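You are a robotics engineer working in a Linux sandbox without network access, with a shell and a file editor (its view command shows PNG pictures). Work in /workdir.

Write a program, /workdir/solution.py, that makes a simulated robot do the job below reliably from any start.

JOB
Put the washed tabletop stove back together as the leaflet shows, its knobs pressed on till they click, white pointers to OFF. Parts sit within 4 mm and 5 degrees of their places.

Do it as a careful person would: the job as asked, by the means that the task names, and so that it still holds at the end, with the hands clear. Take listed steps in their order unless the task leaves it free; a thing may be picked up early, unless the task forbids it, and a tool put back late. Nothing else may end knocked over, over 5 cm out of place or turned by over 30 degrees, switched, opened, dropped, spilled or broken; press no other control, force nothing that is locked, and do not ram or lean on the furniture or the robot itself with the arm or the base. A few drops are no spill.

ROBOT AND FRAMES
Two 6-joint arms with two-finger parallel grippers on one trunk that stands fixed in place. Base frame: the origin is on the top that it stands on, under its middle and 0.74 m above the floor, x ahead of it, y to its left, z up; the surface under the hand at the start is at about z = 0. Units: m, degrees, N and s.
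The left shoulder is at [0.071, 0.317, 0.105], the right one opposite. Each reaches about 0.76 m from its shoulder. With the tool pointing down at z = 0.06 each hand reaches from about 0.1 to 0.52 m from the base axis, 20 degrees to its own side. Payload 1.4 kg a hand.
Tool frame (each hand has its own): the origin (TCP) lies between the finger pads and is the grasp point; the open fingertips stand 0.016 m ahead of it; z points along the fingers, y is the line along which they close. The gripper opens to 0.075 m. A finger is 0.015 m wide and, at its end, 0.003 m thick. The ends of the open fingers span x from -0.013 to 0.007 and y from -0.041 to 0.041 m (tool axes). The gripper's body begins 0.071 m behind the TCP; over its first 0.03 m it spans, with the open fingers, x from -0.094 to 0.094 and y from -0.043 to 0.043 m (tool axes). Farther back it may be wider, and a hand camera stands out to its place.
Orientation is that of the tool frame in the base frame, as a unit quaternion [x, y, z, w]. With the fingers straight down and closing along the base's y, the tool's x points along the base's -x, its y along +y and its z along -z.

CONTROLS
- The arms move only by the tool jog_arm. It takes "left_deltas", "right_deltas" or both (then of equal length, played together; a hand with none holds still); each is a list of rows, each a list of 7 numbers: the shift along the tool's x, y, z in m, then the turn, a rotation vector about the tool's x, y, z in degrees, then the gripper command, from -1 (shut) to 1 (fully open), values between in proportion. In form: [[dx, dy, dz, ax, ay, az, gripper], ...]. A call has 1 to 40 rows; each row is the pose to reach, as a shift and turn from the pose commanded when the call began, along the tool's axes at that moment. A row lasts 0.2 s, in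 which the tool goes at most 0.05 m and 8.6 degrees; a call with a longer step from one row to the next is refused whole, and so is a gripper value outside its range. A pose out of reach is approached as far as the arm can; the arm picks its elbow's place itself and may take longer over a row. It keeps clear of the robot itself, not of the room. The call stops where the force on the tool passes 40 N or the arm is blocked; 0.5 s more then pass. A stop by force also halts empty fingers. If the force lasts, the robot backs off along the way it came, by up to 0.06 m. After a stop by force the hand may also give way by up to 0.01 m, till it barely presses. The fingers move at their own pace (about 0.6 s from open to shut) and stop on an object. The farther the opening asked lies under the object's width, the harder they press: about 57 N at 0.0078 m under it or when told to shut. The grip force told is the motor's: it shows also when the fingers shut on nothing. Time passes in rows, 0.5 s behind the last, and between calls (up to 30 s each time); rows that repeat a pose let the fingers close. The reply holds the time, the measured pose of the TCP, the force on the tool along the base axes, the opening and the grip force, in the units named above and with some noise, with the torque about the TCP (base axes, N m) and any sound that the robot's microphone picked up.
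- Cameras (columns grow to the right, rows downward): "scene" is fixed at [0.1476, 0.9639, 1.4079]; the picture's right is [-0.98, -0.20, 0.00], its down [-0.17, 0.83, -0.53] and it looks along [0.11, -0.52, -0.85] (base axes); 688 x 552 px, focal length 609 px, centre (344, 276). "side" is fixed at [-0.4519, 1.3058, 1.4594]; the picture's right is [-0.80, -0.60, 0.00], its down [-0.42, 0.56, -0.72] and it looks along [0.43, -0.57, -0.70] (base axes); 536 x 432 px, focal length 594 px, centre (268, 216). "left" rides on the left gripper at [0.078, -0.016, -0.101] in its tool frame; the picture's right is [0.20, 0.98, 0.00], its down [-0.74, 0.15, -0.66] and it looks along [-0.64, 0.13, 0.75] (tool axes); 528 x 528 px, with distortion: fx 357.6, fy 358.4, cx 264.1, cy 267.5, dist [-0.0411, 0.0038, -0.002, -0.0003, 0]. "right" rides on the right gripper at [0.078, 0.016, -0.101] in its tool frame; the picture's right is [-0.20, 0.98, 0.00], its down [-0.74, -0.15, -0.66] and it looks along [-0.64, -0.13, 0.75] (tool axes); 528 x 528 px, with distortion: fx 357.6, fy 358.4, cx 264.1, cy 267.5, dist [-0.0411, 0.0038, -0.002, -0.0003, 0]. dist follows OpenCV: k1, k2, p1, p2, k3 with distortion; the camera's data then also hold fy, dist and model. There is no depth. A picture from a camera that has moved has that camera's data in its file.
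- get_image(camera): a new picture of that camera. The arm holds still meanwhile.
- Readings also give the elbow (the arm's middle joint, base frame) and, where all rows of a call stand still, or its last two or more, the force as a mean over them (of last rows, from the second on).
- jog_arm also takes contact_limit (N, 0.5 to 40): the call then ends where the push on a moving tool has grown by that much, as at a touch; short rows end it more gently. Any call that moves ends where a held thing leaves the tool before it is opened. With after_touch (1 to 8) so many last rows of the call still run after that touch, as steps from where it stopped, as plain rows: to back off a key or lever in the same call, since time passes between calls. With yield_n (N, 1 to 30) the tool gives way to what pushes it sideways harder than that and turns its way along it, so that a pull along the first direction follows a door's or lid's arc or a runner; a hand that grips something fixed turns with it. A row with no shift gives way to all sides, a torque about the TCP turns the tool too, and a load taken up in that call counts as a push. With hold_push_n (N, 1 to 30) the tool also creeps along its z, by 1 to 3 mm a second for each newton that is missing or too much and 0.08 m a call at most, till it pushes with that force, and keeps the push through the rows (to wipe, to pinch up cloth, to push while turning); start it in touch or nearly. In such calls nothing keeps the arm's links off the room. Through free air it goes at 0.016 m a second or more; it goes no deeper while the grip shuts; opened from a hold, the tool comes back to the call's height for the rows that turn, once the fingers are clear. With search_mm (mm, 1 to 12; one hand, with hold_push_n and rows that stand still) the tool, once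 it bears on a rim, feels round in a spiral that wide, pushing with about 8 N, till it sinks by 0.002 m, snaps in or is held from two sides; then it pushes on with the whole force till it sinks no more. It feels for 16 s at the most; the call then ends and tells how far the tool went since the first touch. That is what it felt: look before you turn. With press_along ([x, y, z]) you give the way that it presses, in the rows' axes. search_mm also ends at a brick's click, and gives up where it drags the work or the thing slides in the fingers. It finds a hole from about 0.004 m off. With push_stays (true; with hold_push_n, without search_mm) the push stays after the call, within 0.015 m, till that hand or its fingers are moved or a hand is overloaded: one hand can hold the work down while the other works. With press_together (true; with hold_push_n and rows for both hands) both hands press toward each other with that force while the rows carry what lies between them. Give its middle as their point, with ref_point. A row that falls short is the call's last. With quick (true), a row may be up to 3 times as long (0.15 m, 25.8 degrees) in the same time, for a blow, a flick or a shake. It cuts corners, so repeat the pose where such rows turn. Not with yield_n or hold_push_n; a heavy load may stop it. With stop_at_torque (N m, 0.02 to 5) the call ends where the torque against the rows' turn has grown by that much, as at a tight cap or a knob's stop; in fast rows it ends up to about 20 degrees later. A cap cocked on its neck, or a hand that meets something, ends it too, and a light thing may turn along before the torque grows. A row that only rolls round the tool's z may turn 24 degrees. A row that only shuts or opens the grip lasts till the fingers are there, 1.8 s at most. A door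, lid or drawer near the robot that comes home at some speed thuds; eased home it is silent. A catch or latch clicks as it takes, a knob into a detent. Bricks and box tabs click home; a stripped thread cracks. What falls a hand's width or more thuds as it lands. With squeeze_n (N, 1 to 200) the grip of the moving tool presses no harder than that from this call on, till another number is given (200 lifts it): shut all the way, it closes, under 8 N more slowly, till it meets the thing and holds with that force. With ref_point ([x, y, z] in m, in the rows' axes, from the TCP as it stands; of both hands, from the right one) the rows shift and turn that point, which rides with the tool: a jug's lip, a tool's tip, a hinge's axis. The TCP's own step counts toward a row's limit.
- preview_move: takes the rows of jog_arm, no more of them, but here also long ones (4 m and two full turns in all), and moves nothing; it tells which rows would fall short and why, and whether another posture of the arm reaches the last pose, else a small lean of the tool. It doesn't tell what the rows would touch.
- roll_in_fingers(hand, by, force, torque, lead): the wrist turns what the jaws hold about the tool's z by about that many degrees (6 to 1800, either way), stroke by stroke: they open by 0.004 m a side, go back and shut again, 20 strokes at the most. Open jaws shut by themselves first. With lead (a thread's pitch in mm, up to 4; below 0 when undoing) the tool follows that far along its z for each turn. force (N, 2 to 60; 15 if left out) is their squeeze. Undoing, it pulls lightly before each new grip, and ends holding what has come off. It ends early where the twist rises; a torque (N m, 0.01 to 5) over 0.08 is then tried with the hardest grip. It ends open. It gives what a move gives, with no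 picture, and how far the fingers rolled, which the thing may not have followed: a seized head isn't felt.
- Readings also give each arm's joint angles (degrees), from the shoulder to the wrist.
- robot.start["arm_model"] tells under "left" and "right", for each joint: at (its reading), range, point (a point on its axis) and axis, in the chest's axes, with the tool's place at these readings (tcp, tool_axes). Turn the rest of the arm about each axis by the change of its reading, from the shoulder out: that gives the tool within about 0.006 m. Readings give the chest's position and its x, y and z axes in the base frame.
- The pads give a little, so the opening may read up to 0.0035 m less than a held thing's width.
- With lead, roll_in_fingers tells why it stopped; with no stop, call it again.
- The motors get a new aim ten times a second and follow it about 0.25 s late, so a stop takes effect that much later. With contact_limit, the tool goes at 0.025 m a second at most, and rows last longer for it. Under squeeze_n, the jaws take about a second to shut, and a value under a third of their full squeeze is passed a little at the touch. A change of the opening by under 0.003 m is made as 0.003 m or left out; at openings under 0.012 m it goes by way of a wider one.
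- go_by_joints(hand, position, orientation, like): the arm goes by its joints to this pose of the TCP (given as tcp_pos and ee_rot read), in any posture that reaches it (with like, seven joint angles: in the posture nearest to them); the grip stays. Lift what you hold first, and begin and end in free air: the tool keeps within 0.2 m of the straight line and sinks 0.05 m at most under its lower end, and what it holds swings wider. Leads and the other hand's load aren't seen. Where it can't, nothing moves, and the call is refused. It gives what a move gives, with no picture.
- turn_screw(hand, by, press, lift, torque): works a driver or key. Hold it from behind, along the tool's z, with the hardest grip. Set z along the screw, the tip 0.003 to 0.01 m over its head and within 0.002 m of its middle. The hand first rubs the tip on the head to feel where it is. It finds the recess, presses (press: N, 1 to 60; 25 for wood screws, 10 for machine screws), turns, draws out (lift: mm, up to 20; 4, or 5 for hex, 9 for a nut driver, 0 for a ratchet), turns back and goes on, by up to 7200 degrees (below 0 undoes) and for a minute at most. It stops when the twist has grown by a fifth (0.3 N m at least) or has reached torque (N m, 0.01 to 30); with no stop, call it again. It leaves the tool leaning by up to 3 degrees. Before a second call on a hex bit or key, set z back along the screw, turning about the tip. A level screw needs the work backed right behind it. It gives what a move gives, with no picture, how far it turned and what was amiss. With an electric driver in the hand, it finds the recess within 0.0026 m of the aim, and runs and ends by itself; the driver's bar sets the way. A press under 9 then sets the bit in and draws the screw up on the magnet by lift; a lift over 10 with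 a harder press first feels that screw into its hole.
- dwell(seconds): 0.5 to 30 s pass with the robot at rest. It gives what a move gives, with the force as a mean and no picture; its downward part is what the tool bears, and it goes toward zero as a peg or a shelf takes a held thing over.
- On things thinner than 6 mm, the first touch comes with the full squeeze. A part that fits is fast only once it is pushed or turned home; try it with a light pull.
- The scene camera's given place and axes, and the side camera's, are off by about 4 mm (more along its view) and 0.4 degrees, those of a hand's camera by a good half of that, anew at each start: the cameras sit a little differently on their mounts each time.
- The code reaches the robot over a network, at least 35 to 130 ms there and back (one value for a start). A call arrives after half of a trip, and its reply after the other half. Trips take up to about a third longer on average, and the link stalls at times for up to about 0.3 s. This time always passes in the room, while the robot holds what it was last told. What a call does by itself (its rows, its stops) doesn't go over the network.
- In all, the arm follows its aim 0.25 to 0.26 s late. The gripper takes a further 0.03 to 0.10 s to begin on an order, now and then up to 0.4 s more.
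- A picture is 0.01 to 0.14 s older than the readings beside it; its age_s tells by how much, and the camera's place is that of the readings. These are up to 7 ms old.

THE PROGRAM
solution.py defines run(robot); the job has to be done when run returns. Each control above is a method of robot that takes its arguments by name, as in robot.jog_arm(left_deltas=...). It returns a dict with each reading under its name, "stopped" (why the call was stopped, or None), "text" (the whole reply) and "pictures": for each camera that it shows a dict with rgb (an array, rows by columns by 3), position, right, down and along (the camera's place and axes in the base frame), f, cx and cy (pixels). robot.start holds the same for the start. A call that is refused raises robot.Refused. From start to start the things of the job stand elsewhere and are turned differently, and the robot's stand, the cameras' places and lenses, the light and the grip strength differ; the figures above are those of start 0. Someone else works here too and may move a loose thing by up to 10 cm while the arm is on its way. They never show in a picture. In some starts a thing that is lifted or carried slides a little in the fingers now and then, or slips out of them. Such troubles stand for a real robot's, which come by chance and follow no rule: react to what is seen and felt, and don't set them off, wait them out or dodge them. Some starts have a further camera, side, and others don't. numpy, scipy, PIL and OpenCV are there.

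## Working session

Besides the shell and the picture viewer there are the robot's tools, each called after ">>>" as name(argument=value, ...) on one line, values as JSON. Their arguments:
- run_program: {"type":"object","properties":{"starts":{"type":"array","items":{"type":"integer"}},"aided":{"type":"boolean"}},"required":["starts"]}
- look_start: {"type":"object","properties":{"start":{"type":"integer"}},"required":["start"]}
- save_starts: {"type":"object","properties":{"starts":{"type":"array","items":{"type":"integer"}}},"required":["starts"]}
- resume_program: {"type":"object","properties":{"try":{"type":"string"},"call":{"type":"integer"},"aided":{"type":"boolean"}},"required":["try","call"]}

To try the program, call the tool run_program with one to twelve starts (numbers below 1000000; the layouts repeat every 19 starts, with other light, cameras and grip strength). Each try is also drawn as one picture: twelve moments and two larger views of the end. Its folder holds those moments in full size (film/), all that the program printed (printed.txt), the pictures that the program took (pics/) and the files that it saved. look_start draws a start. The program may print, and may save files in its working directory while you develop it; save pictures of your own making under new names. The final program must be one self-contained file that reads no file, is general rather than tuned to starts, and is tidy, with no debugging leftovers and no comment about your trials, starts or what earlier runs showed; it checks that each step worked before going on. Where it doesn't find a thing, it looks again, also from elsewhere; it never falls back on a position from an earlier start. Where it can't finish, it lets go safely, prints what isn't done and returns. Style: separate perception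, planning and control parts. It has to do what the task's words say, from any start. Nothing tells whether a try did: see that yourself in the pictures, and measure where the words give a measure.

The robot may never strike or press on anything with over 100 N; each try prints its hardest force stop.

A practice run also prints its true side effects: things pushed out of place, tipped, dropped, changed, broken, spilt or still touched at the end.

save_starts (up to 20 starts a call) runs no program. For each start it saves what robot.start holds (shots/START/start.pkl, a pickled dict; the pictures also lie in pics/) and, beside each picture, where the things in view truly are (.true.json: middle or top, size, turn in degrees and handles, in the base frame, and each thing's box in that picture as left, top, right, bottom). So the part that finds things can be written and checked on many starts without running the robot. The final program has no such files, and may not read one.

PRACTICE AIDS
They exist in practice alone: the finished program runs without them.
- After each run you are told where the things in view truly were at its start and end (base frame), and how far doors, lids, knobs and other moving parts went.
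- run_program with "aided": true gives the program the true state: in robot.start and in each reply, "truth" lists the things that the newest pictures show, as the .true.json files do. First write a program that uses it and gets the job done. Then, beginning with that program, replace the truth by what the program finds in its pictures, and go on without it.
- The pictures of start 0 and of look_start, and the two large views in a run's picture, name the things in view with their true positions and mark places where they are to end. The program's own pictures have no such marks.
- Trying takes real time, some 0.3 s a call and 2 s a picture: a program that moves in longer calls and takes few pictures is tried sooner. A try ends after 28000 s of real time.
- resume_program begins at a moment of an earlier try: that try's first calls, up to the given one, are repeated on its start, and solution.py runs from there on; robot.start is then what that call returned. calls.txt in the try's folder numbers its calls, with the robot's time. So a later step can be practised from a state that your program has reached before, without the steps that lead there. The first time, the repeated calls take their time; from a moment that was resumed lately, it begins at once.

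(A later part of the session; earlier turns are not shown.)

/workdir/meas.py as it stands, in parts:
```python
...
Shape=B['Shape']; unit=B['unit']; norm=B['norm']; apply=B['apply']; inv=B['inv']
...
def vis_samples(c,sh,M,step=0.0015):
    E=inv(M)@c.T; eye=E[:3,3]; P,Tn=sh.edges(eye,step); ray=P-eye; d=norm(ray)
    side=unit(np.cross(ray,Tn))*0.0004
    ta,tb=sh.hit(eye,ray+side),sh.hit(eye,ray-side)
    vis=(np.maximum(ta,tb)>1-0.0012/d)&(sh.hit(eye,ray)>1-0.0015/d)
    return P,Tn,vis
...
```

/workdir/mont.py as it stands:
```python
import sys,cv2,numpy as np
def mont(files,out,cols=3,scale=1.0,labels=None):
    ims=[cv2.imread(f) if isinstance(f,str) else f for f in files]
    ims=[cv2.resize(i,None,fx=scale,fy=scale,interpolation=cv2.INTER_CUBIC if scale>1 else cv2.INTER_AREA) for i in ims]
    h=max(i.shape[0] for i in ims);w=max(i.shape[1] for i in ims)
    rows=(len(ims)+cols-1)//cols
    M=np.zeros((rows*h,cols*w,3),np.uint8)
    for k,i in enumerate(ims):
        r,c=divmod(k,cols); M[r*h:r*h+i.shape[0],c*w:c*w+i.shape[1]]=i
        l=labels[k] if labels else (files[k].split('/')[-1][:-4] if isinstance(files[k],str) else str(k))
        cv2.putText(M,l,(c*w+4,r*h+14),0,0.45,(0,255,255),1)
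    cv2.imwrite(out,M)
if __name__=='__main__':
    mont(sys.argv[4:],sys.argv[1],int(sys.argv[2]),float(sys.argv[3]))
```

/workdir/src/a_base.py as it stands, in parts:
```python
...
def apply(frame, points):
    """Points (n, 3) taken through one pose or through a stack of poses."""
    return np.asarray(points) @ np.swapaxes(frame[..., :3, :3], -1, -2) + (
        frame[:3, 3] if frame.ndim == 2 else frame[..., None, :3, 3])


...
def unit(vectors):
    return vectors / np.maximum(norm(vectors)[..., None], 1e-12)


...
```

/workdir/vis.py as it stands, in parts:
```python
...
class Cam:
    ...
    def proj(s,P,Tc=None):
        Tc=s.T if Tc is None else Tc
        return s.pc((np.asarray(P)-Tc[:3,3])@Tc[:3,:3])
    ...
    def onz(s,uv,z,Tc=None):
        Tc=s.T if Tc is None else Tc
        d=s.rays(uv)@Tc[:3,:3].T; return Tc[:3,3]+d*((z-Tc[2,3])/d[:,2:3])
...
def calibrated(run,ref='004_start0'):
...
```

View /workdir/v/a.png

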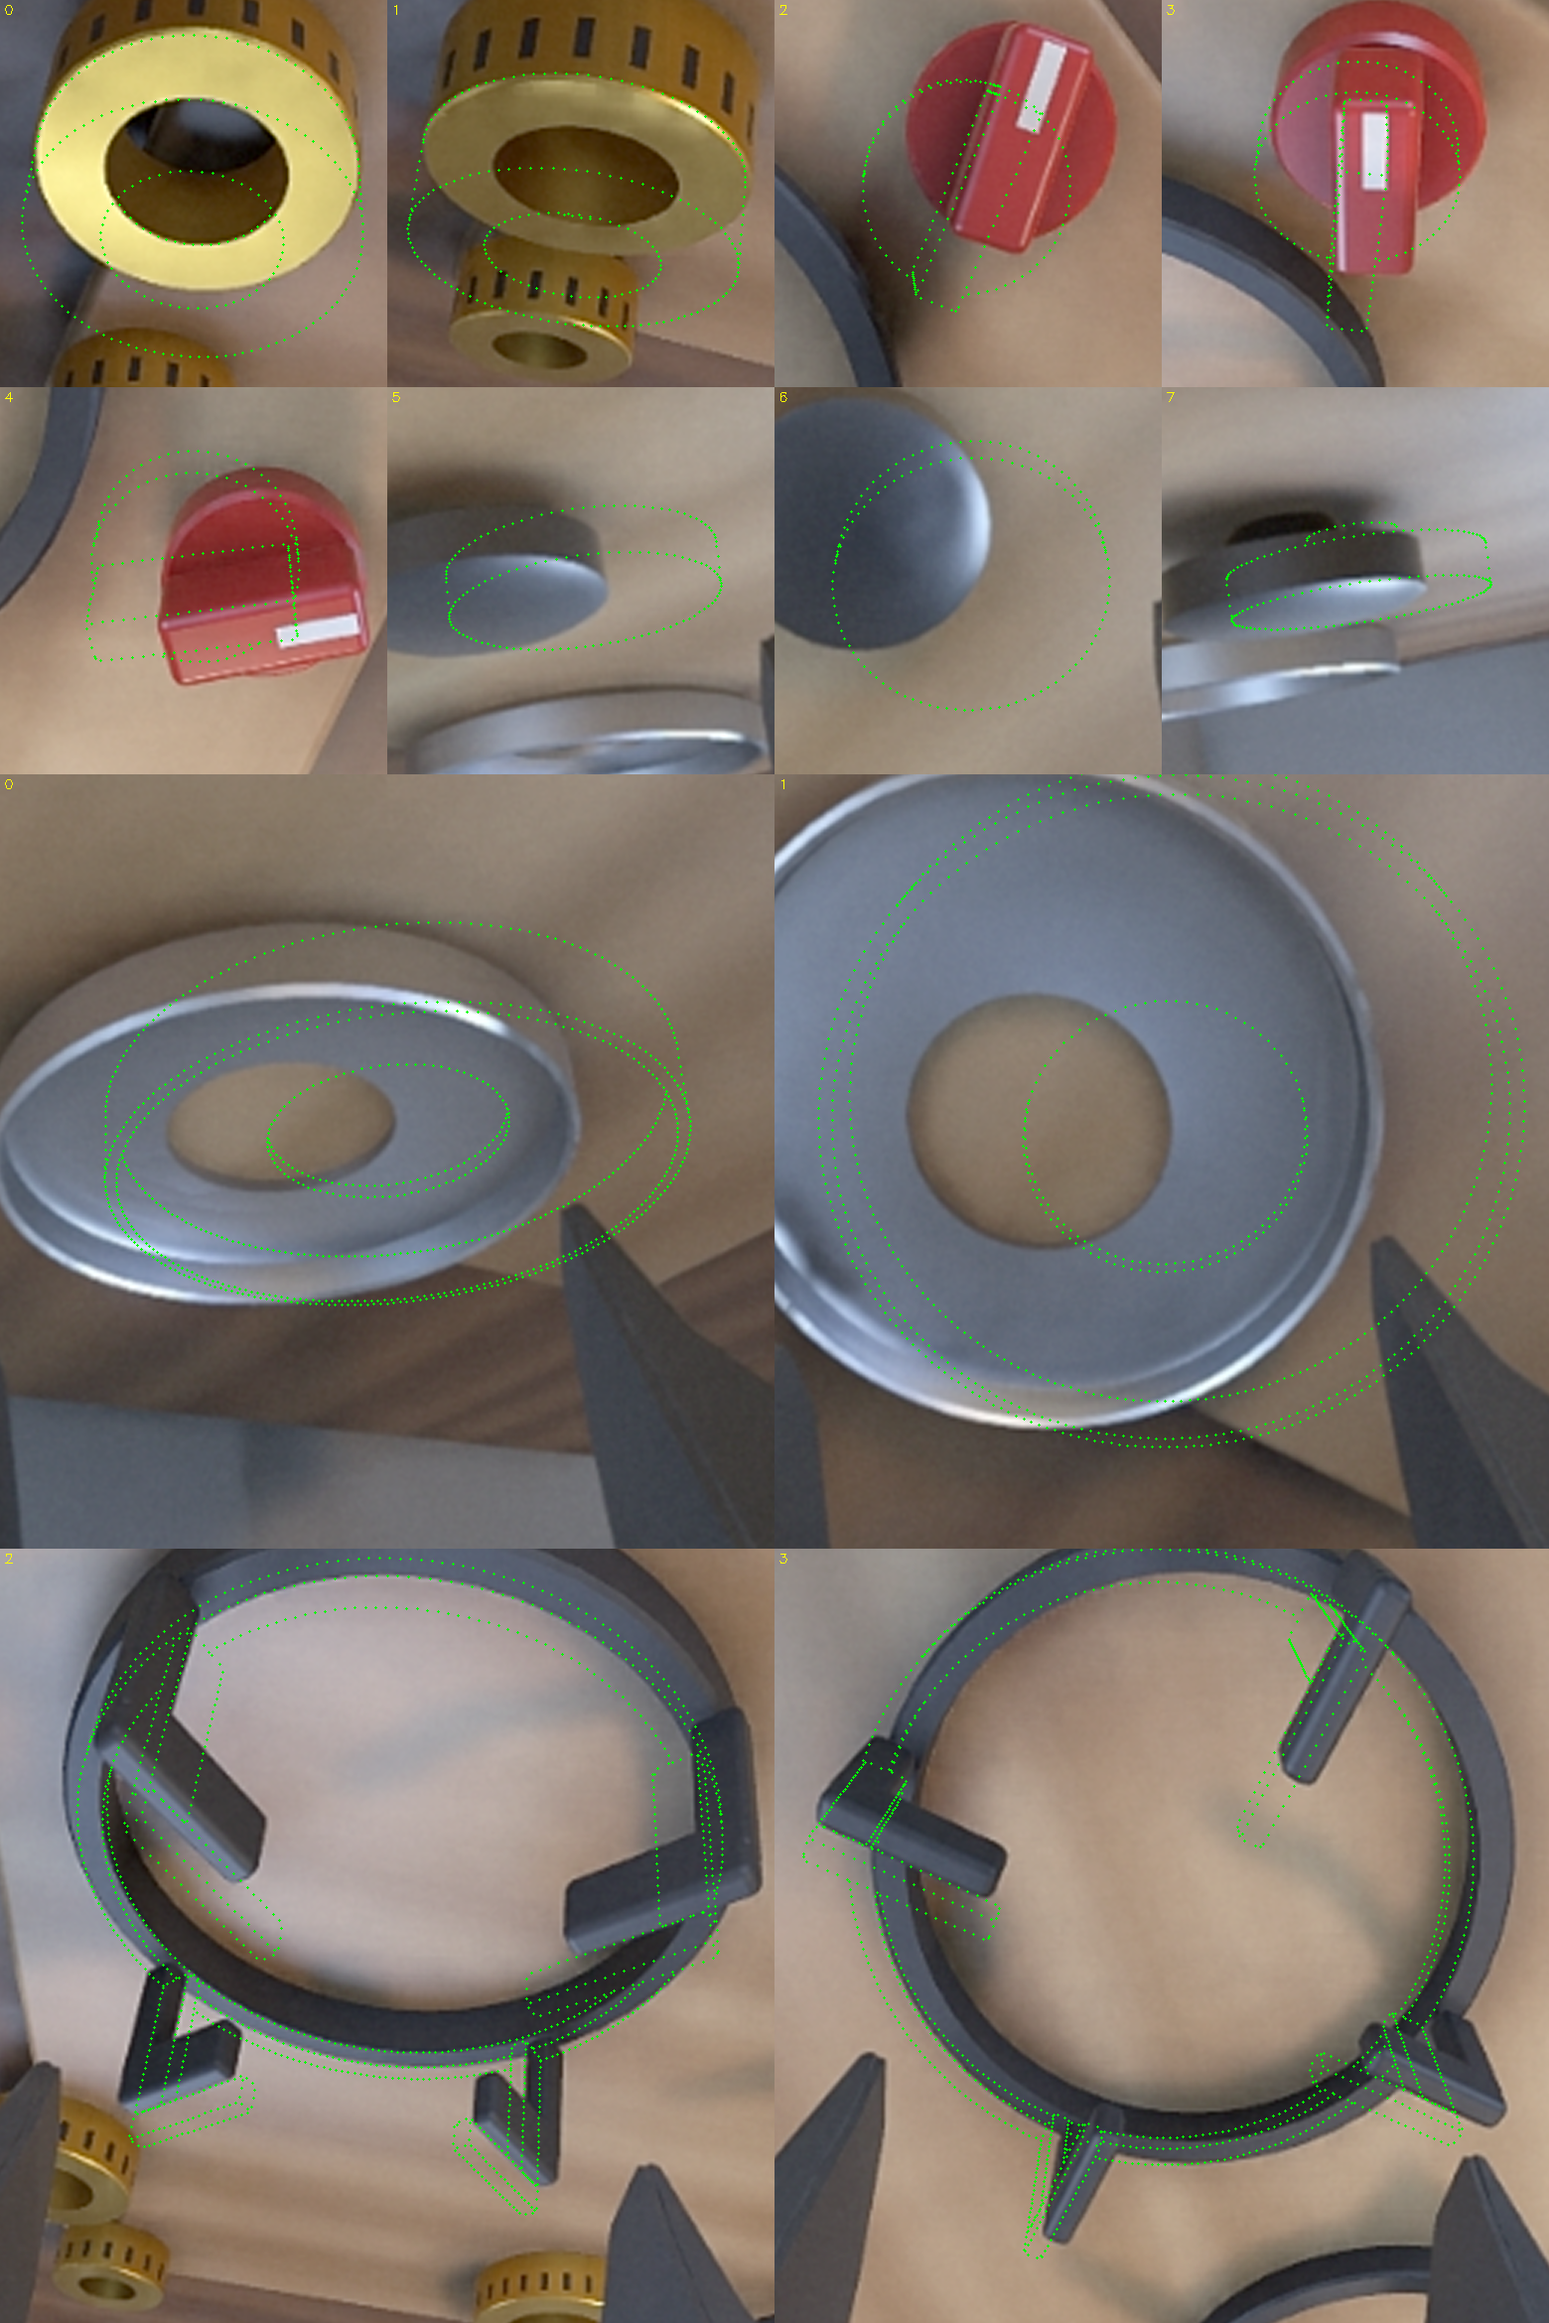

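```bash
cd /workdir; cat >> meas.py <<'E'
def omaps(c):
    f=c.rgb.astype('f4'); m=f.mean(2,keepdims=True); f=np.concatenate([m,(f-m)*1.2],2); f=cv2.GaussianBlur(f,(0,0),1.2)
    gx,gy=cv2.Sobel(f,-1,1,0)/8,cv2.Sobel(f,-1,0,1)/8; a,b,d=(gx*gx).sum(2),(gx*gy).sum(2),(gy*gy).sum(2); out=[]
    for k in range(8):
        cs,sn=np.cos(k*np.pi/8),np.sin(k*np.pi/8); e=np.sqrt(np.maximum(a*cs*cs+2*b*cs*sn+d*sn*sn,0)); o=np.sqrt(np.maximum(a+d-e*e,0))
        out.append(np.pad(np.tanh(np.maximum(e-o,0)/6),80))
    return np.array(out,'f4')
def coarse(c,sh,M,R=70):
    O=omaps(c); P,Tn,v=vis_samples(c,sh,M); P,Tn=P[v],Tn[v]; uv=c.proj(apply(M,P)); tt=c.proj(apply(M,P+Tn*1e-4))-uv
    k=np.round((np.arctan2(tt[:,1],tt[:,0])+np.pi/2)/(np.pi/8)).astype(int)%8; u=np.clip(np.round(uv).astype(int),0,527)+80
    S=sum(O[a,y-R:y+R+1,x-R:x+R+1] for a,(x,y) in zip(k,u)); i,j=np.unravel_index(S.argmax(),S.shape)
    ctr=apply(M,P).mean(0); return c.onz([c.proj(ctr)+[j-R,i-R]],ctr[2])[0]-ctr,S.max()/len(u)
E
cat > m0.py <<'E'
from meas import *
P=calibrated('007_start0'); Q=calibrated('005_start0')
ring=lambda ri,ro,z0,h:Shape([(ri,ro,z0,h)])
knob=lambda r,hs,l,w,h,z0:Shape([(0,r,z0,hs)],[(0,-l,l,-w,w,hs,h)])
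cover=lambda r,z0,z1,rs:Shape([(0,r,z0,z1),(0,rs,0,z0)])
bowl=lambda rh,ri,ro,zf,h,z0:Shape([(rh,ri,0,zf),(ri,ro,z0,h)])
sup=lambda ri,ro,hr,pi,po,w,ai,za,h,z0:Shape([(ri,ro,z0,hr)],[(a,*b) for a in (45,135,225,315) for b in ((pi,po,-w,w,hr,za),(ai,po,-w,w,za,h))])
J=[(P[4:7],ring,dict(ri=14,ro=24,z0=0,h=17),T(None,[0.488,0.378,0.01]),(0,1)),
(P[0:4],knob,dict(r=16,hs=7,l=15,w=5.5,h=26,z0=0),T(rz(214*D),[0.22,0.461,0.01]),(0,1,5)),
(P[38:41],cover,dict(r=20.5,z0=5,z1=13,rs=8),T(None,[0.316,-0.391,0.01]),(0,1)),
(Q[6:8],cover,dict(r=30,z0=5,z1=13,rs=17),T(None,[0.341,-0.281,0.01]),(0,1)),
(P[41:43]+Q[4:6],bowl,dict(rh=22,ri=50,ro=52,zf=2,h=14,z0=0),T(None,[0.439,-0.482,0.01]),(0,1)),
(Q[1:4],sup,dict(ri=53.5,ro=60.5,hr=9,pi=53.5,po=60.5,w=3,ai=28,za=37,h=45,z0=0),T(rz(1*D),[0.346,0.45,0.01]),(0,1,5))]
if __name__=='__main__':
  for V,mk,d,M,dof in J:
    print(M[:3,3],[ (str((coarse(c,mk(**d),M)[0][:2]*1000).round(1)),round(float(coarse(c,mk(**d),M)[1]),2),round(float(np.degrees(np.arccos(-unit(M[:3,3]-c.T[:3,3])[2]))))) for c in V])
E
python3 m0.py
```

```text
[0.49 0.38 0.01] [('[-14.1  -5.6]', 0.66, 40), ('[-24.5  -7.7]', 0.46, 58), ('[-12.4  -6.7]', 0.66, 40)]
[0.22 0.46 0.01] [('[-10.5  -0.3]', 0.79, 7), ('[-10.6  -0.1]', 0.65, 35), ('[-10.8   0.6]', 0.67, 26), ('[-9. -0.]', 0.57, 53)]
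[ 0.32 -0.39  0.01] [('[-15.6 -10.9]', 0.66, 67), ('[-18.5  -7.1]', 0.73, 24), ('[-12.4  -8. ]', 0.59, 78)]
[ 0.34 -0.28  0.01] [('[-16.   -6.7]', 0.5, 24), ('[-11.2  -6.8]', 0.67, 48)]
[ 0.44 -0.48  0.01] [('[-17.9 -12. ]', 0.6, 73), ('[-20.5  -9.4]', 0.65, 58), ('[-19.5  -7.9]', 0.64, 23), ('[-19.7  -6.9]', 0.58, 43)]
[0.35 0.45 0.01] [('[-12.3  -2.8]', 0.45, 22), ('[-17.7  -1.1]', 0.38, 44), ('[-11.4  -3.8]', 0.46, 22)]
```

```bash
cd /workdir; ls -la; ls src runs; wc -l *.py src/*.py
```

```text
total 572
drwxr-xr-x  9 agent agent   4096 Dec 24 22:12 .
drwxr-xr-x 22 root  root    4096 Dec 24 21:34 ..
drwxr-xr-x  2 agent agent   4096 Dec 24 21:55 __pycache__
-rw-r--r--  1 agent agent 486922 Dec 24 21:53 cal1.pkl
-rw-r--r--  1 agent agent   6699 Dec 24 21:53 cal1.py
-rw-r--r--  1 agent agent   1381 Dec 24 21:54 cal2.py
-rw-r--r--  1 agent agent   2638 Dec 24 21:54 cal3.py
-rw-r--r--  1 agent agent   1317 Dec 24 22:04 cal4.pkl
-rw-r--r--  1 agent agent    216 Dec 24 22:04 cal4.py
-rw-r--r--  1 agent agent   3065 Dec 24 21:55 exp.py
-rw-r--r--  1 agent agent   1937 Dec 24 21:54 kin.py
-rw-r--r--  1 agent agent   1236 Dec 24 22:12 m0.py
-rw-r--r--  1 agent agent   1620 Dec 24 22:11 m1.py
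-rw-r--r--  1 agent agent   4129 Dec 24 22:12 meas.py
-rw-r--r--  1 agent agent    795 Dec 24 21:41 mont.py
drwxr-xr-x  2 agent agent   4096 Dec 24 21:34 pics
drwxr-xr-x 11 agent agent   4096 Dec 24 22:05 runs
drwxr-xr-x 21 agent agent   4096 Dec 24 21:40 shots
-rw-r--r--  1 agent agent   1675 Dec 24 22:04 solution.py
drwxr-xr-x  2 agent agent   4096 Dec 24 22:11 src
drwxr-xr-x  3 agent agent   4096 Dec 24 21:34 start0
drwxr-xr-x  2 agent agent   4096 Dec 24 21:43 v
-rw-r--r--  1 agent agent   3991 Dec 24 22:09 vis.py
runs:
002_start1
003_start0
004_start0
004_start11
004_start19
005_start0
006_start0
006_start4
007_start0

src:
a_base.py
  103 cal1.py
   24 cal2.py
   46 cal3.py
    4 cal4.py
   51 exp.py
   45 kin.py
   16 m0.py
   14 m1.py
   62 meas.py
   14 mont.py
   25 solution.py
   70 vis.py
  182 src/a_base.py
  656 total
```

```bash
cd /workdir; cat kin.py exp.py vis.py src/a_base.py
```

```text
import numpy as np
from scipy.spatial.transform import Rotation as Rot
def rx(a):
    c,s=np.cos(a),np.sin(a); return np.array([[1,0,0],[0,c,-s],[0,s,c]])
def ry(a):
    c,s=np.cos(a),np.sin(a); return np.array([[c,0,s],[0,1,0],[-s,0,c]])
def rz(a):
    c,s=np.cos(a),np.sin(a); return np.array([[c,-s,0],[s,c,0],[0,0,1]])
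def T(R=None,p=None):
    M=np.eye(4)
    if R is not None: M[:3,:3]=R
    if p is not None: M[:3,3]=p
    return M
D=np.pi/180
DOWN=np.diag([-1.,1,-1])
def Rdown(yaw=0,pitch=0,roll=0):
    return rz(yaw*D)@ry(-pitch*D)@DOWN@rz(roll*D)
# generic joints: q = yaw, shoulder, elbow, wrist pitch, wrist yaw, roll
UP=0.264; FA=np.array([-0.0604,0,0.2449]); W1=0.0742; TOOL=np.array([0.044,0,0.1665])
def fk(side,q,frames=False):
    b=np.array([0.06,0.3*side,0.105])
    R1=rz(q[0]); p2=b+R1@[0.02,0,0]
    R2=R1@ry(q[1]); p3=p2+R2@[0,0,UP]
    R3=R2@ry(q[2]); p4=p3+R3@FA
    R4=R3@ry(q[3]); p5=p4+R4@[0,0,W1]
    R5=R4@rx(q[4]); R6=R5@rz(q[5])
    M=T(R6,p5+R6@TOOL)
    if frames: return M,[b,p2,p3,p4,p5,p5],[np.array([0,0,1.]),R1[:,1],R1[:,1],R1[:,1],R4[:,0],R5[:,2]]
    return M
def q_of(side,j):
    j=np.asarray(j,float)
    return np.array([-side*j[0],j[1],j[3],j[4],-side*(j[5]-90),-side*j[6]])*D

LO=np.array([-148,-88,2,-88,-88,-118])*D; HI=np.array([148,118,175,88,88,118])*D
L2=np.hypot(FA[0],FA[2]); A2=np.arctan2(-FA[0],FA[2])
def ik(side,M):
    R=M[:3,:3]; p5=M[:3,3]-R@TOOL-np.array([0.06,0.3*side,0.105])
    q1=np.arctan2(p5[1],p5[0]); A=rz(-q1)@R
    q5=np.arcsin(np.clip(-A[1,2],-1,1)); s=np.arctan2(A[0,2],A[2,2])%(2*np.pi); q6=np.arctan2(A[1,0],A[1,1])
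    r=np.hypot(p5[0],p5[1])-0.02-W1*np.sin(s); z=p5[2]-W1*np.cos(s)
    c=(r*r+z*z-UP*UP-L2*L2)/(2*UP*L2)
    if abs(c)>1: return None
    e=np.arccos(c); q2=np.arctan2(r,z)-np.arctan2(L2*np.sin(e),UP+L2*c); q3=e+A2
    return np.array([q1,q2,q3,s-q2-q3,q5,q6])
def ok(q,m=2): return q is not None and np.all(q>LO+m*D) and np.all(q<HI-m*D)
import numpy as np, pickle
from kin import *
SIDE={'left':1,'right':-1}
class X:
    def __init__(s,robot):
        s.r=robot; s.log=[]; s.last=robot.start; s.grip={'left':1.,'right':1.}
        s.cmd={h:s.pose(h) for h in SIDE}; s.rec('start',robot.start)
    def rec(s,kind,r,**kw):
        d={k:v for k,v in r.items() if k not in('pictures',)}
        d['kind']=kind; d['cmd']={h:m.copy() for h,m in s.cmd.items()}; d.update(kw)
        d['pics']={k:dict(v) for k,v in r.get('pictures',{}).items()}
        s.log.append(d)
        if 'left_tcp_pos' in r: s.last=r
        return r
    def pose(s,h): return T(Rot.from_quat(s.last[h+'_ee_rot']).as_matrix(),s.last[h+'_tcp_pos'])
    def q(s,h): return q_of(SIDE[h],s.last[h+'_joint angles'])
    def gbj(s,h,M):
        r=s.r.go_by_joints(hand=h,position=M[:3,3].tolist(),orientation=Rot.from_matrix(M[:3,:3]).as_quat().tolist())
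        s.cmd[h]=M.copy(); return s.rec('gbj',r,hand=h)
    def rows(s,h,Ms,grip=None,**kw):
        if grip is not None: s.grip[h]=grip
        for k in range(0,len(Ms),40):
            I=np.linalg.inv(s.cmd[h]); rows=[]
            for M in Ms[k:k+40]:
                E=I@M; rows.append(E[:3,3].tolist()+(Rot.from_matrix(E[:3,:3]).as_rotvec()/D).tolist()+[s.grip[h]])
            r=s.r.jog_arm(**{h+'_deltas':rows},**kw); s.cmd[h]=M.copy(); s.rec('jog',r,hand=h,kw=kw)
            if r['stopped']: print('stopped',r['stopped']); break
        return r
    def line(s,h,M,step=0.03,astep=6,hold=0,**kw):
        A=s.cmd[h]; rv=Rot.from_matrix(A[:3,:3].T@M[:3,:3]).as_rotvec(); d=M[:3,3]-A[:3,3]
        n=int(max(1,np.ceil(np.linalg.norm(d)/step),np.ceil(np.linalg.norm(rv)/D/astep)))
        return s.rows(h,[T(A[:3,:3]@Rot.from_rotvec(rv*t).as_matrix(),A[:3,3]+d*t) for t in np.arange(1,n+1)/n]+[M]*hold,**kw)
    def jmove(s,h,q,hold=0,**kw):
        sd=SIDE[h]; q0=ik(sd,s.cmd[h]); n=1
        while True:
            Ms=[fk(sd,q0+(q-q0)*t) for t in np.arange(0,n+1)/n]
            if all(np.linalg.norm(a[:3,3]-b[:3,3])<0.04 and Rot.from_matrix(a[:3,:3].T@b[:3,:3]).magnitude()<8*D for a,b in zip(Ms,Ms[1:])): break
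            n+=1
        return s.rows(h,Ms[1:]+[Ms[-1]]*hold,**kw)
    def pic(s,c,**kw): return s.rec('pic',s.r.get_image(camera=c),cam=c,**kw)
    def save(s,name='log.pkl'): pickle.dump(s.log,open(name,'wb'))
CAM={h:T(np.array([[0.203*sd,0.9792,0],[-0.739,0.153*sd,-0.656],[-0.6425,0.1333*sd,0.7546]]).T,[0.078,-0.016*sd,-0.1005]) for h,sd in SIDE.items()}
def lookpose(h,tg,d,yaw,pitch,roll=0,v=-0.3):
    R=Rdown(yaw,pitch,roll); C=CAM[h]; ray=R@C[:3,:3]@[0,v,1]; ray/=np.linalg.norm(ray)
    return T(R,np.array(tg)-ray*d-R@C[:3,3])
def look(x,h,tg,d,yaw,pitch,roll=0,v=-0.3,zmin=0.075,**kw):
    M=lookpose(h,tg,d,yaw,pitch,roll,v); q=ik(SIDE[h],M)
    if not ok(q) or M[2,3]<zmin: print('skip',h,tg,yaw,pitch,M[:3,3].round(3),None if q is None else (q/D).round()); return
    q0=ik(SIDE[h],x.cmd[h]); up=lambda q:q+np.array([0,-12,0,-5,0,0])*D
    if np.abs(q-q0).max()>25*D: x.jmove(h,up(q0)); x.jmove(h,up(q))
    x.jmove(h,q,hold=1); x.pic(h,**kw)
import numpy as np, cv2, pickle
from kin import *
from mont import mont
class Cam:
    def __init__(s,d):
        s.rgb=d['rgb']; R=np.array([d['right'],d['down'],d['along']],float).T; u,_,vt=np.linalg.svd(R)
        s.T=T(u@vt,d['position']); s.f=np.array([d['f'],d.get('fy',d['f'])]); s.c=np.array([d['cx'],d['cy']],float); s.k=np.array(d.get('dist',np.zeros(5)),float)
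    def pc(s,X):
        z=np.maximum(X[...,2],1e-3); x=np.clip(X[...,0]/z,-2,2); y=np.clip(X[...,1]/z,-2,2); r=x*x+y*y; k=s.k
        g=1+r*(k[0]+r*(k[1]+r*k[4]))
        return np.stack([x*g+2*k[2]*x*y+k[3]*(r+2*x*x),y*g+k[2]*(r+2*y*y)+2*k[3]*x*y],-1)*s.f+s.c
    def proj(s,P,Tc=None):
        Tc=s.T if Tc is None else Tc
        return s.pc((np.asarray(P)-Tc[:3,3])@Tc[:3,:3])
    def rays(s,uv):
        K=np.array([[s.f[0],0,s.c[0]],[0,s.f[1],s.c[1]],[0,0,1]])
        n=cv2.undistortPoints(np.asarray(uv,float).reshape(-1,1,2),K,s.k).reshape(-1,2)
        return np.c_[n,np.ones(len(n))]
    def onz(s,uv,z,Tc=None):
        Tc=s.T if Tc is None else Tc
        d=s.rays(uv)@Tc[:3,:3].T; return Tc[:3,3]+d*((z-Tc[2,3])/d[:,2:3])
    def rect(s,x0,x1,y0,y1,z,res,Tc=None):
        ys,xs=np.meshgrid(np.arange(y1,y0,-res),np.arange(x1,x0,-res))
        uv=s.proj(np.stack([xs,ys,0*xs+z],-1),Tc).astype('f4')
        return cv2.remap(s.rgb,uv[...,0],uv[...,1],cv2.INTER_CUBIC)
def bgr(a): return np.ascontiguousarray(a[...,::-1])
def load(run):
    L=pickle.load(open(f'/workdir/runs/{run}/log.pkl','rb')); return L
def pics(run,cam=None):
    out=[]; last=None
    for d in load(run):
        if 'left_tcp_pos' in d: last=d
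        if d['kind']=='pic' and (cam is None or d['cam']==cam):
            c=Cam(d['pics'][d['cam']]); c.h=d['cam']; c.last=last; c.d=d; out.append(c)
    return out
def grid(im,x0,x1,y0,y1,res,step=0.01,lab=2):
    im=im.copy()
    for x in np.arange(np.ceil(x0/step),x1/step):
        r=int(round((x1-x*step)/res)); cv2.line(im,(0,r),(10,r),(0,255,255),1)
        if x%lab==0: cv2.putText(im,f'{x*step*1000:.0f}',(12,r+4),0,0.4,(0,255,255),1)
    for y in np.arange(np.ceil(y0/step),y1/step):
        r=int(round((y1-y*step)/res)); cv2.line(im,(r,im.shape[0]),(r,im.shape[0]-10),(0,255,255),1)
        if y%lab==0: cv2.putText(im,f'{y*step*1000:.0f}',(r-12,im.shape[0]-14),0,0.4,(0,255,255),1)
    return im
def se3(v): return T(Rot.from_rotvec(v[3:]).as_matrix(),v[:3])
def grav(s,q):
    M,P,A=fk(s,q,True)
    com=[(1.3,(P[1]+P[2])/2,1),(1.0,(P[2]+P[3])/2,2),(0.4,P[4],3),(0.7,P[4]+M[:3,:3]@[0.01,0,0.06],5)]
    return np.array([sum(A[j]@np.cross(c-P[j],[0,0,-9.81*m]) for m,c,l in com if l>=j) for j in range(6)])
def calibrated(run,ref='004_start0'):
    from exp import SIDE,CAM
    v,groups=pickle.load(open('/workdir/cal4.pkl','rb')); P=[c for c in pics(run) if c.h in SIDE]
    for c in P:
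        c.tool={}
        for h,s in SIDE.items():
            p=v[24+18*groups.index((ref,h)):][:18]; q=q_of(s,c.last[h+'_joint angles']); dq=p[:6]+v[6:12]*grav(s,q)
            c.tool[h]=fk(s,q+dq)
            if h==c.h: c.T=fk(s,q+dq)@np.linalg.inv(fk(s,q))@c.T@se3(p[6:12]); c.mount=np.linalg.inv(c.tool[h])@c.T
    return P
def plane(c,o,a,b,ra,rb,res,Tc=None,gam=0.7,step=0.005):
    A,B=np.meshgrid(np.arange(*ra,res),np.arange(*rb,res))
    uv=c.proj(np.array(o)+A[...,None]*np.array(a)+B[...,None]*np.array(b),Tc).astype('f4')
    im=bgr(((cv2.remap(c.rgb,uv[...,0],uv[...,1],cv2.INTER_CUBIC)/255.)**gam*255).astype('u1'))
    for k in np.arange(np.ceil(ra[0]/step),ra[1]/step):
        u=int(round((k*step-ra[0])/res))
        for l in np.arange(np.ceil(rb[0]/step),rb[1]/step): cv2.circle(im,(u,int(round((l*step-rb[0])/res))),1 if k*l else 2,(0,255,255) if k%2==0 and l%2==0 else (0,140,0),-1)
        if k%2==0: cv2.putText(im,f'{k*step*1000:.0f}',(u-10,im.shape[0]-4),0,0.4,(0,255,255),1)
    for l in np.arange(np.ceil(rb[0]/step),rb[1]/step):
        if l%2==0: cv2.putText(im,f'{l*step*1000:.0f}',(2,int(round((l*step-rb[0])/res))+4),0,0.4,(0,255,255),1)
    return im
"""Reassemble the tabletop stove with two arms.

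Sections: geometry, models, perception, planning, control, task.
Lengths are in metres, angles in radians, poses are 4x4 matrices.
"""
import cv2
import numpy as np
from scipy.spatial.transform import Rotation

cv2.setNumThreads(1)

# ======================================================================
# Geometry
# ======================================================================
MM = 0.001
DEG = np.pi / 180
UP = np.array([0.0, 0.0, 1.0])
SIDE = {"left": 1, "right": -1}


def axis_rotation(axis, angle):
    """Rotation matrices about a coordinate axis; angle may be an array."""
    angle = np.asarray(angle, float)
    i, j = (axis + 1) % 3, (axis + 2) % 3
    rot = np.zeros(angle.shape + (3, 3))
    rot[..., axis, axis] = 1
    rot[..., i, i] = rot[..., j, j] = np.cos(angle)
    rot[..., j, i] = np.sin(angle)
    rot[..., i, j] = -rot[..., j, i]
    return rot


def rot_x(angle):
    return axis_rotation(0, angle)


def rot_y(angle):
    return axis_rotation(1, angle)


def rot_z(angle):
    return axis_rotation(2, angle)


def pose(rot=np.eye(3), pos=(0, 0, 0)):
    rot, pos = np.asarray(rot, float), np.asarray(pos, float)
    out = np.zeros(np.broadcast_shapes(rot.shape[:-2], pos.shape[:-1]) + (4, 4))
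    out[..., :3, :3], out[..., :3, 3], out[..., 3, 3] = rot, pos, 1
    return out


def shift(x=0.0, y=0.0, z=0.0):
    return pose(pos=(x, y, z))


def inv(frame):
    rot = np.swapaxes(frame[..., :3, :3], -1, -2)
    return pose(rot, -(rot @ frame[..., :3, 3:])[..., 0])


def apply(frame, points):
    """Points (n, 3) taken through one pose or through a stack of poses."""
    return np.asarray(points) @ np.swapaxes(frame[..., :3, :3], -1, -2) + (
        frame[:3, 3] if frame.ndim == 2 else frame[..., None, :3, 3])


def from_vector(vector):
    """Pose from a shift and a rotation vector."""
    vector = np.array(vector, float)
    return pose(Rotation.from_rotvec(vector[..., 3:]).as_matrix(), vector[..., :3])


def to_vector(frame):
    turn = Rotation.from_matrix(frame[..., :3, :3]).as_rotvec()
    return np.concatenate([frame[..., :3, 3], turn], -1)


def norm(vectors):
    return np.linalg.norm(vectors, axis=-1)


def unit(vectors):
    return vectors / np.maximum(norm(vectors)[..., None], 1e-12)


def wrap(angle, period=2 * np.pi):
    return (angle + period / 2) % period - period / 2


def yaw_of(frame):
    return np.arctan2(frame[1, 0] - frame[0, 1], frame[0, 0] + frame[1, 1])


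def tilt_of(frame):
    return np.arccos(np.clip(frame[2, 2], -1, 1))


def tool_rotation(yaw, lean):
    """Fingers down, leaning forward by lean towards the compass direction yaw."""
    return rot_z(yaw) @ rot_y(-np.asarray(lean)) @ np.diag([-1.0, 1.0, -1.0])


class Shape:
    """A union of upright tubes (r_in, r_out, z0, z1) and boxes (yaw, x0, x1, y0, y1, z0, z1)."""

    def __init__(self, tubes=(), boxes=()):
        self.tubes = np.array(tubes, float).reshape(-1, 4) * MM
        boxes = np.array(boxes, float).reshape(-1, 7)
        self.turns = rot_z(boxes[:, 0] * DEG)
        self.low, self.high = boxes[:, 1::2] * MM, boxes[:, 2::2] * MM
        reach = [np.hypot(r, max(abs(a), abs(b))) for _, r, a, b in self.tubes]
        self.reach = max(reach + list(norm(np.maximum(abs(self.low), abs(self.high)))))

    def distance(self, points):
        """Signed distance of the points from the surface."""
        best = np.full(points.shape[:-1], np.inf)
        radial = np.hypot(points[..., 0], points[..., 1])
        for r_in, r_out, z0, z1 in self.tubes:
            a = np.maximum(radial - r_out, r_in - radial) if r_in else radial - r_out
            b = np.maximum(points[..., 2] - z1, z0 - points[..., 2])
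            outer = np.hypot(np.maximum(a, 0), np.maximum(b, 0))
            best = np.minimum(best, outer + np.minimum(np.maximum(a, b), 0))
        for turn, low, high in zip(self.turns, self.low, self.high):
            gap = abs(points @ turn - (low + high) / 2) - (high - low) / 2
            best = np.minimum(best, norm(np.maximum(gap, 0)) + np.minimum(gap.max(-1), 0))
        return best

    def hit(self, eye, rays):
        """For rays eye + t * ray, the first t inside the shape (inf where they miss)."""
        rays = np.where(abs(rays) < 1e-9, 1e-9, rays)
        best = np.full(len(rays), np.inf)
        a = rays[:, 0] ** 2 + rays[:, 1] ** 2
        mid = -(rays[:, :2] @ eye[:2]) / a
        near = mid ** 2 - eye[:2] @ eye[:2] / a
        for r_in, r_out, z0, z1 in self.tubes:
            t0, t1 = (z0 - eye[2]) / rays[:, 2], (z1 - eye[2]) / rays[:, 2]
            outer = np.sqrt(np.maximum(near + r_out ** 2 / a, 0))
            inner = np.sqrt(np.maximum(near + r_in ** 2 / a, 0))
            enter = np.maximum(np.minimum(t0, t1), mid - outer)
            enter = np.where(abs(enter - mid) < inner, mid + inner, enter)
            leave = np.minimum(np.maximum(t0, t1), mid + outer)
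            best = np.where((enter < leave) & (leave > 0), np.minimum(best, enter), best)
        for turn, low, high in zip(self.turns, self.low, self.high):
            origin, along = eye @ turn, rays @ turn + 1e-12
            t0, t1 = (low - origin) / along, (high - origin) / along
            enter, leave = np.minimum(t0, t1).max(1), np.maximum(t0, t1).min(1)
            best = np.where((enter < leave) & (leave > 0), np.minimum(best, enter), best)
        return best

    def edges(self, eye, step, like=None):
        """Points and tangents on all edges, and on the tubes' outlines as seen from eye."""
        like = like or self
        points, tangents = [], []

        def add_line(a, b, length):
            count = max(1, int(length / step))
            points.append(a + np.outer((np.arange(count) + 0.5) / count, b - a))
            tangents.append(np.tile(unit(b - a), (count, 1)))

        for (r_in, r_out, z0, z1), size in zip(self.tubes, like.tubes):
            for radius, nominal in ((r_in, size[0]), (r_out, size[1])):
                if nominal > 0:
                    angle = np.linspace(0, 2 * np.pi, int(2 * np.pi * nominal / step), False)
                    c, s = np.cos(angle), np.sin(angle)
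                    for z in (z0, z1) if size[3] - size[2] > 2.5 * MM else (z1,):
                        points.append(np.stack([radius * c, radius * s, 0 * c + z], 1))
                        tangents.append(np.stack([-s, c, 0 * c], 1))
            spread = np.arccos(min(1.0, r_out / max(norm(eye[:2]), 1e-6)))
            for angle in np.arctan2(eye[1], eye[0]) + np.array([-spread, spread]):
                foot = np.array([r_out * np.cos(angle), r_out * np.sin(angle), z0])
                add_line(foot, foot + UP * (z1 - z0), size[3] - size[2])
        for turn, low, high, size in zip(self.turns, self.low, self.high, like.high - like.low):
            for axis in np.nonzero(size > step)[0]:
                for corner in range(4):
                    a = low.copy()
                    for bit in (0, 1):
                        if corner >> bit & 1:
                            a[(axis + 1 + bit) % 3] = high[(axis + 1 + bit) % 3]
                    b = a.copy()
                    b[axis] = high[axis]
                    add_line(turn @ a, turn @ b, size[axis])
        return np.vstack(points), np.vstack(tangents)
```

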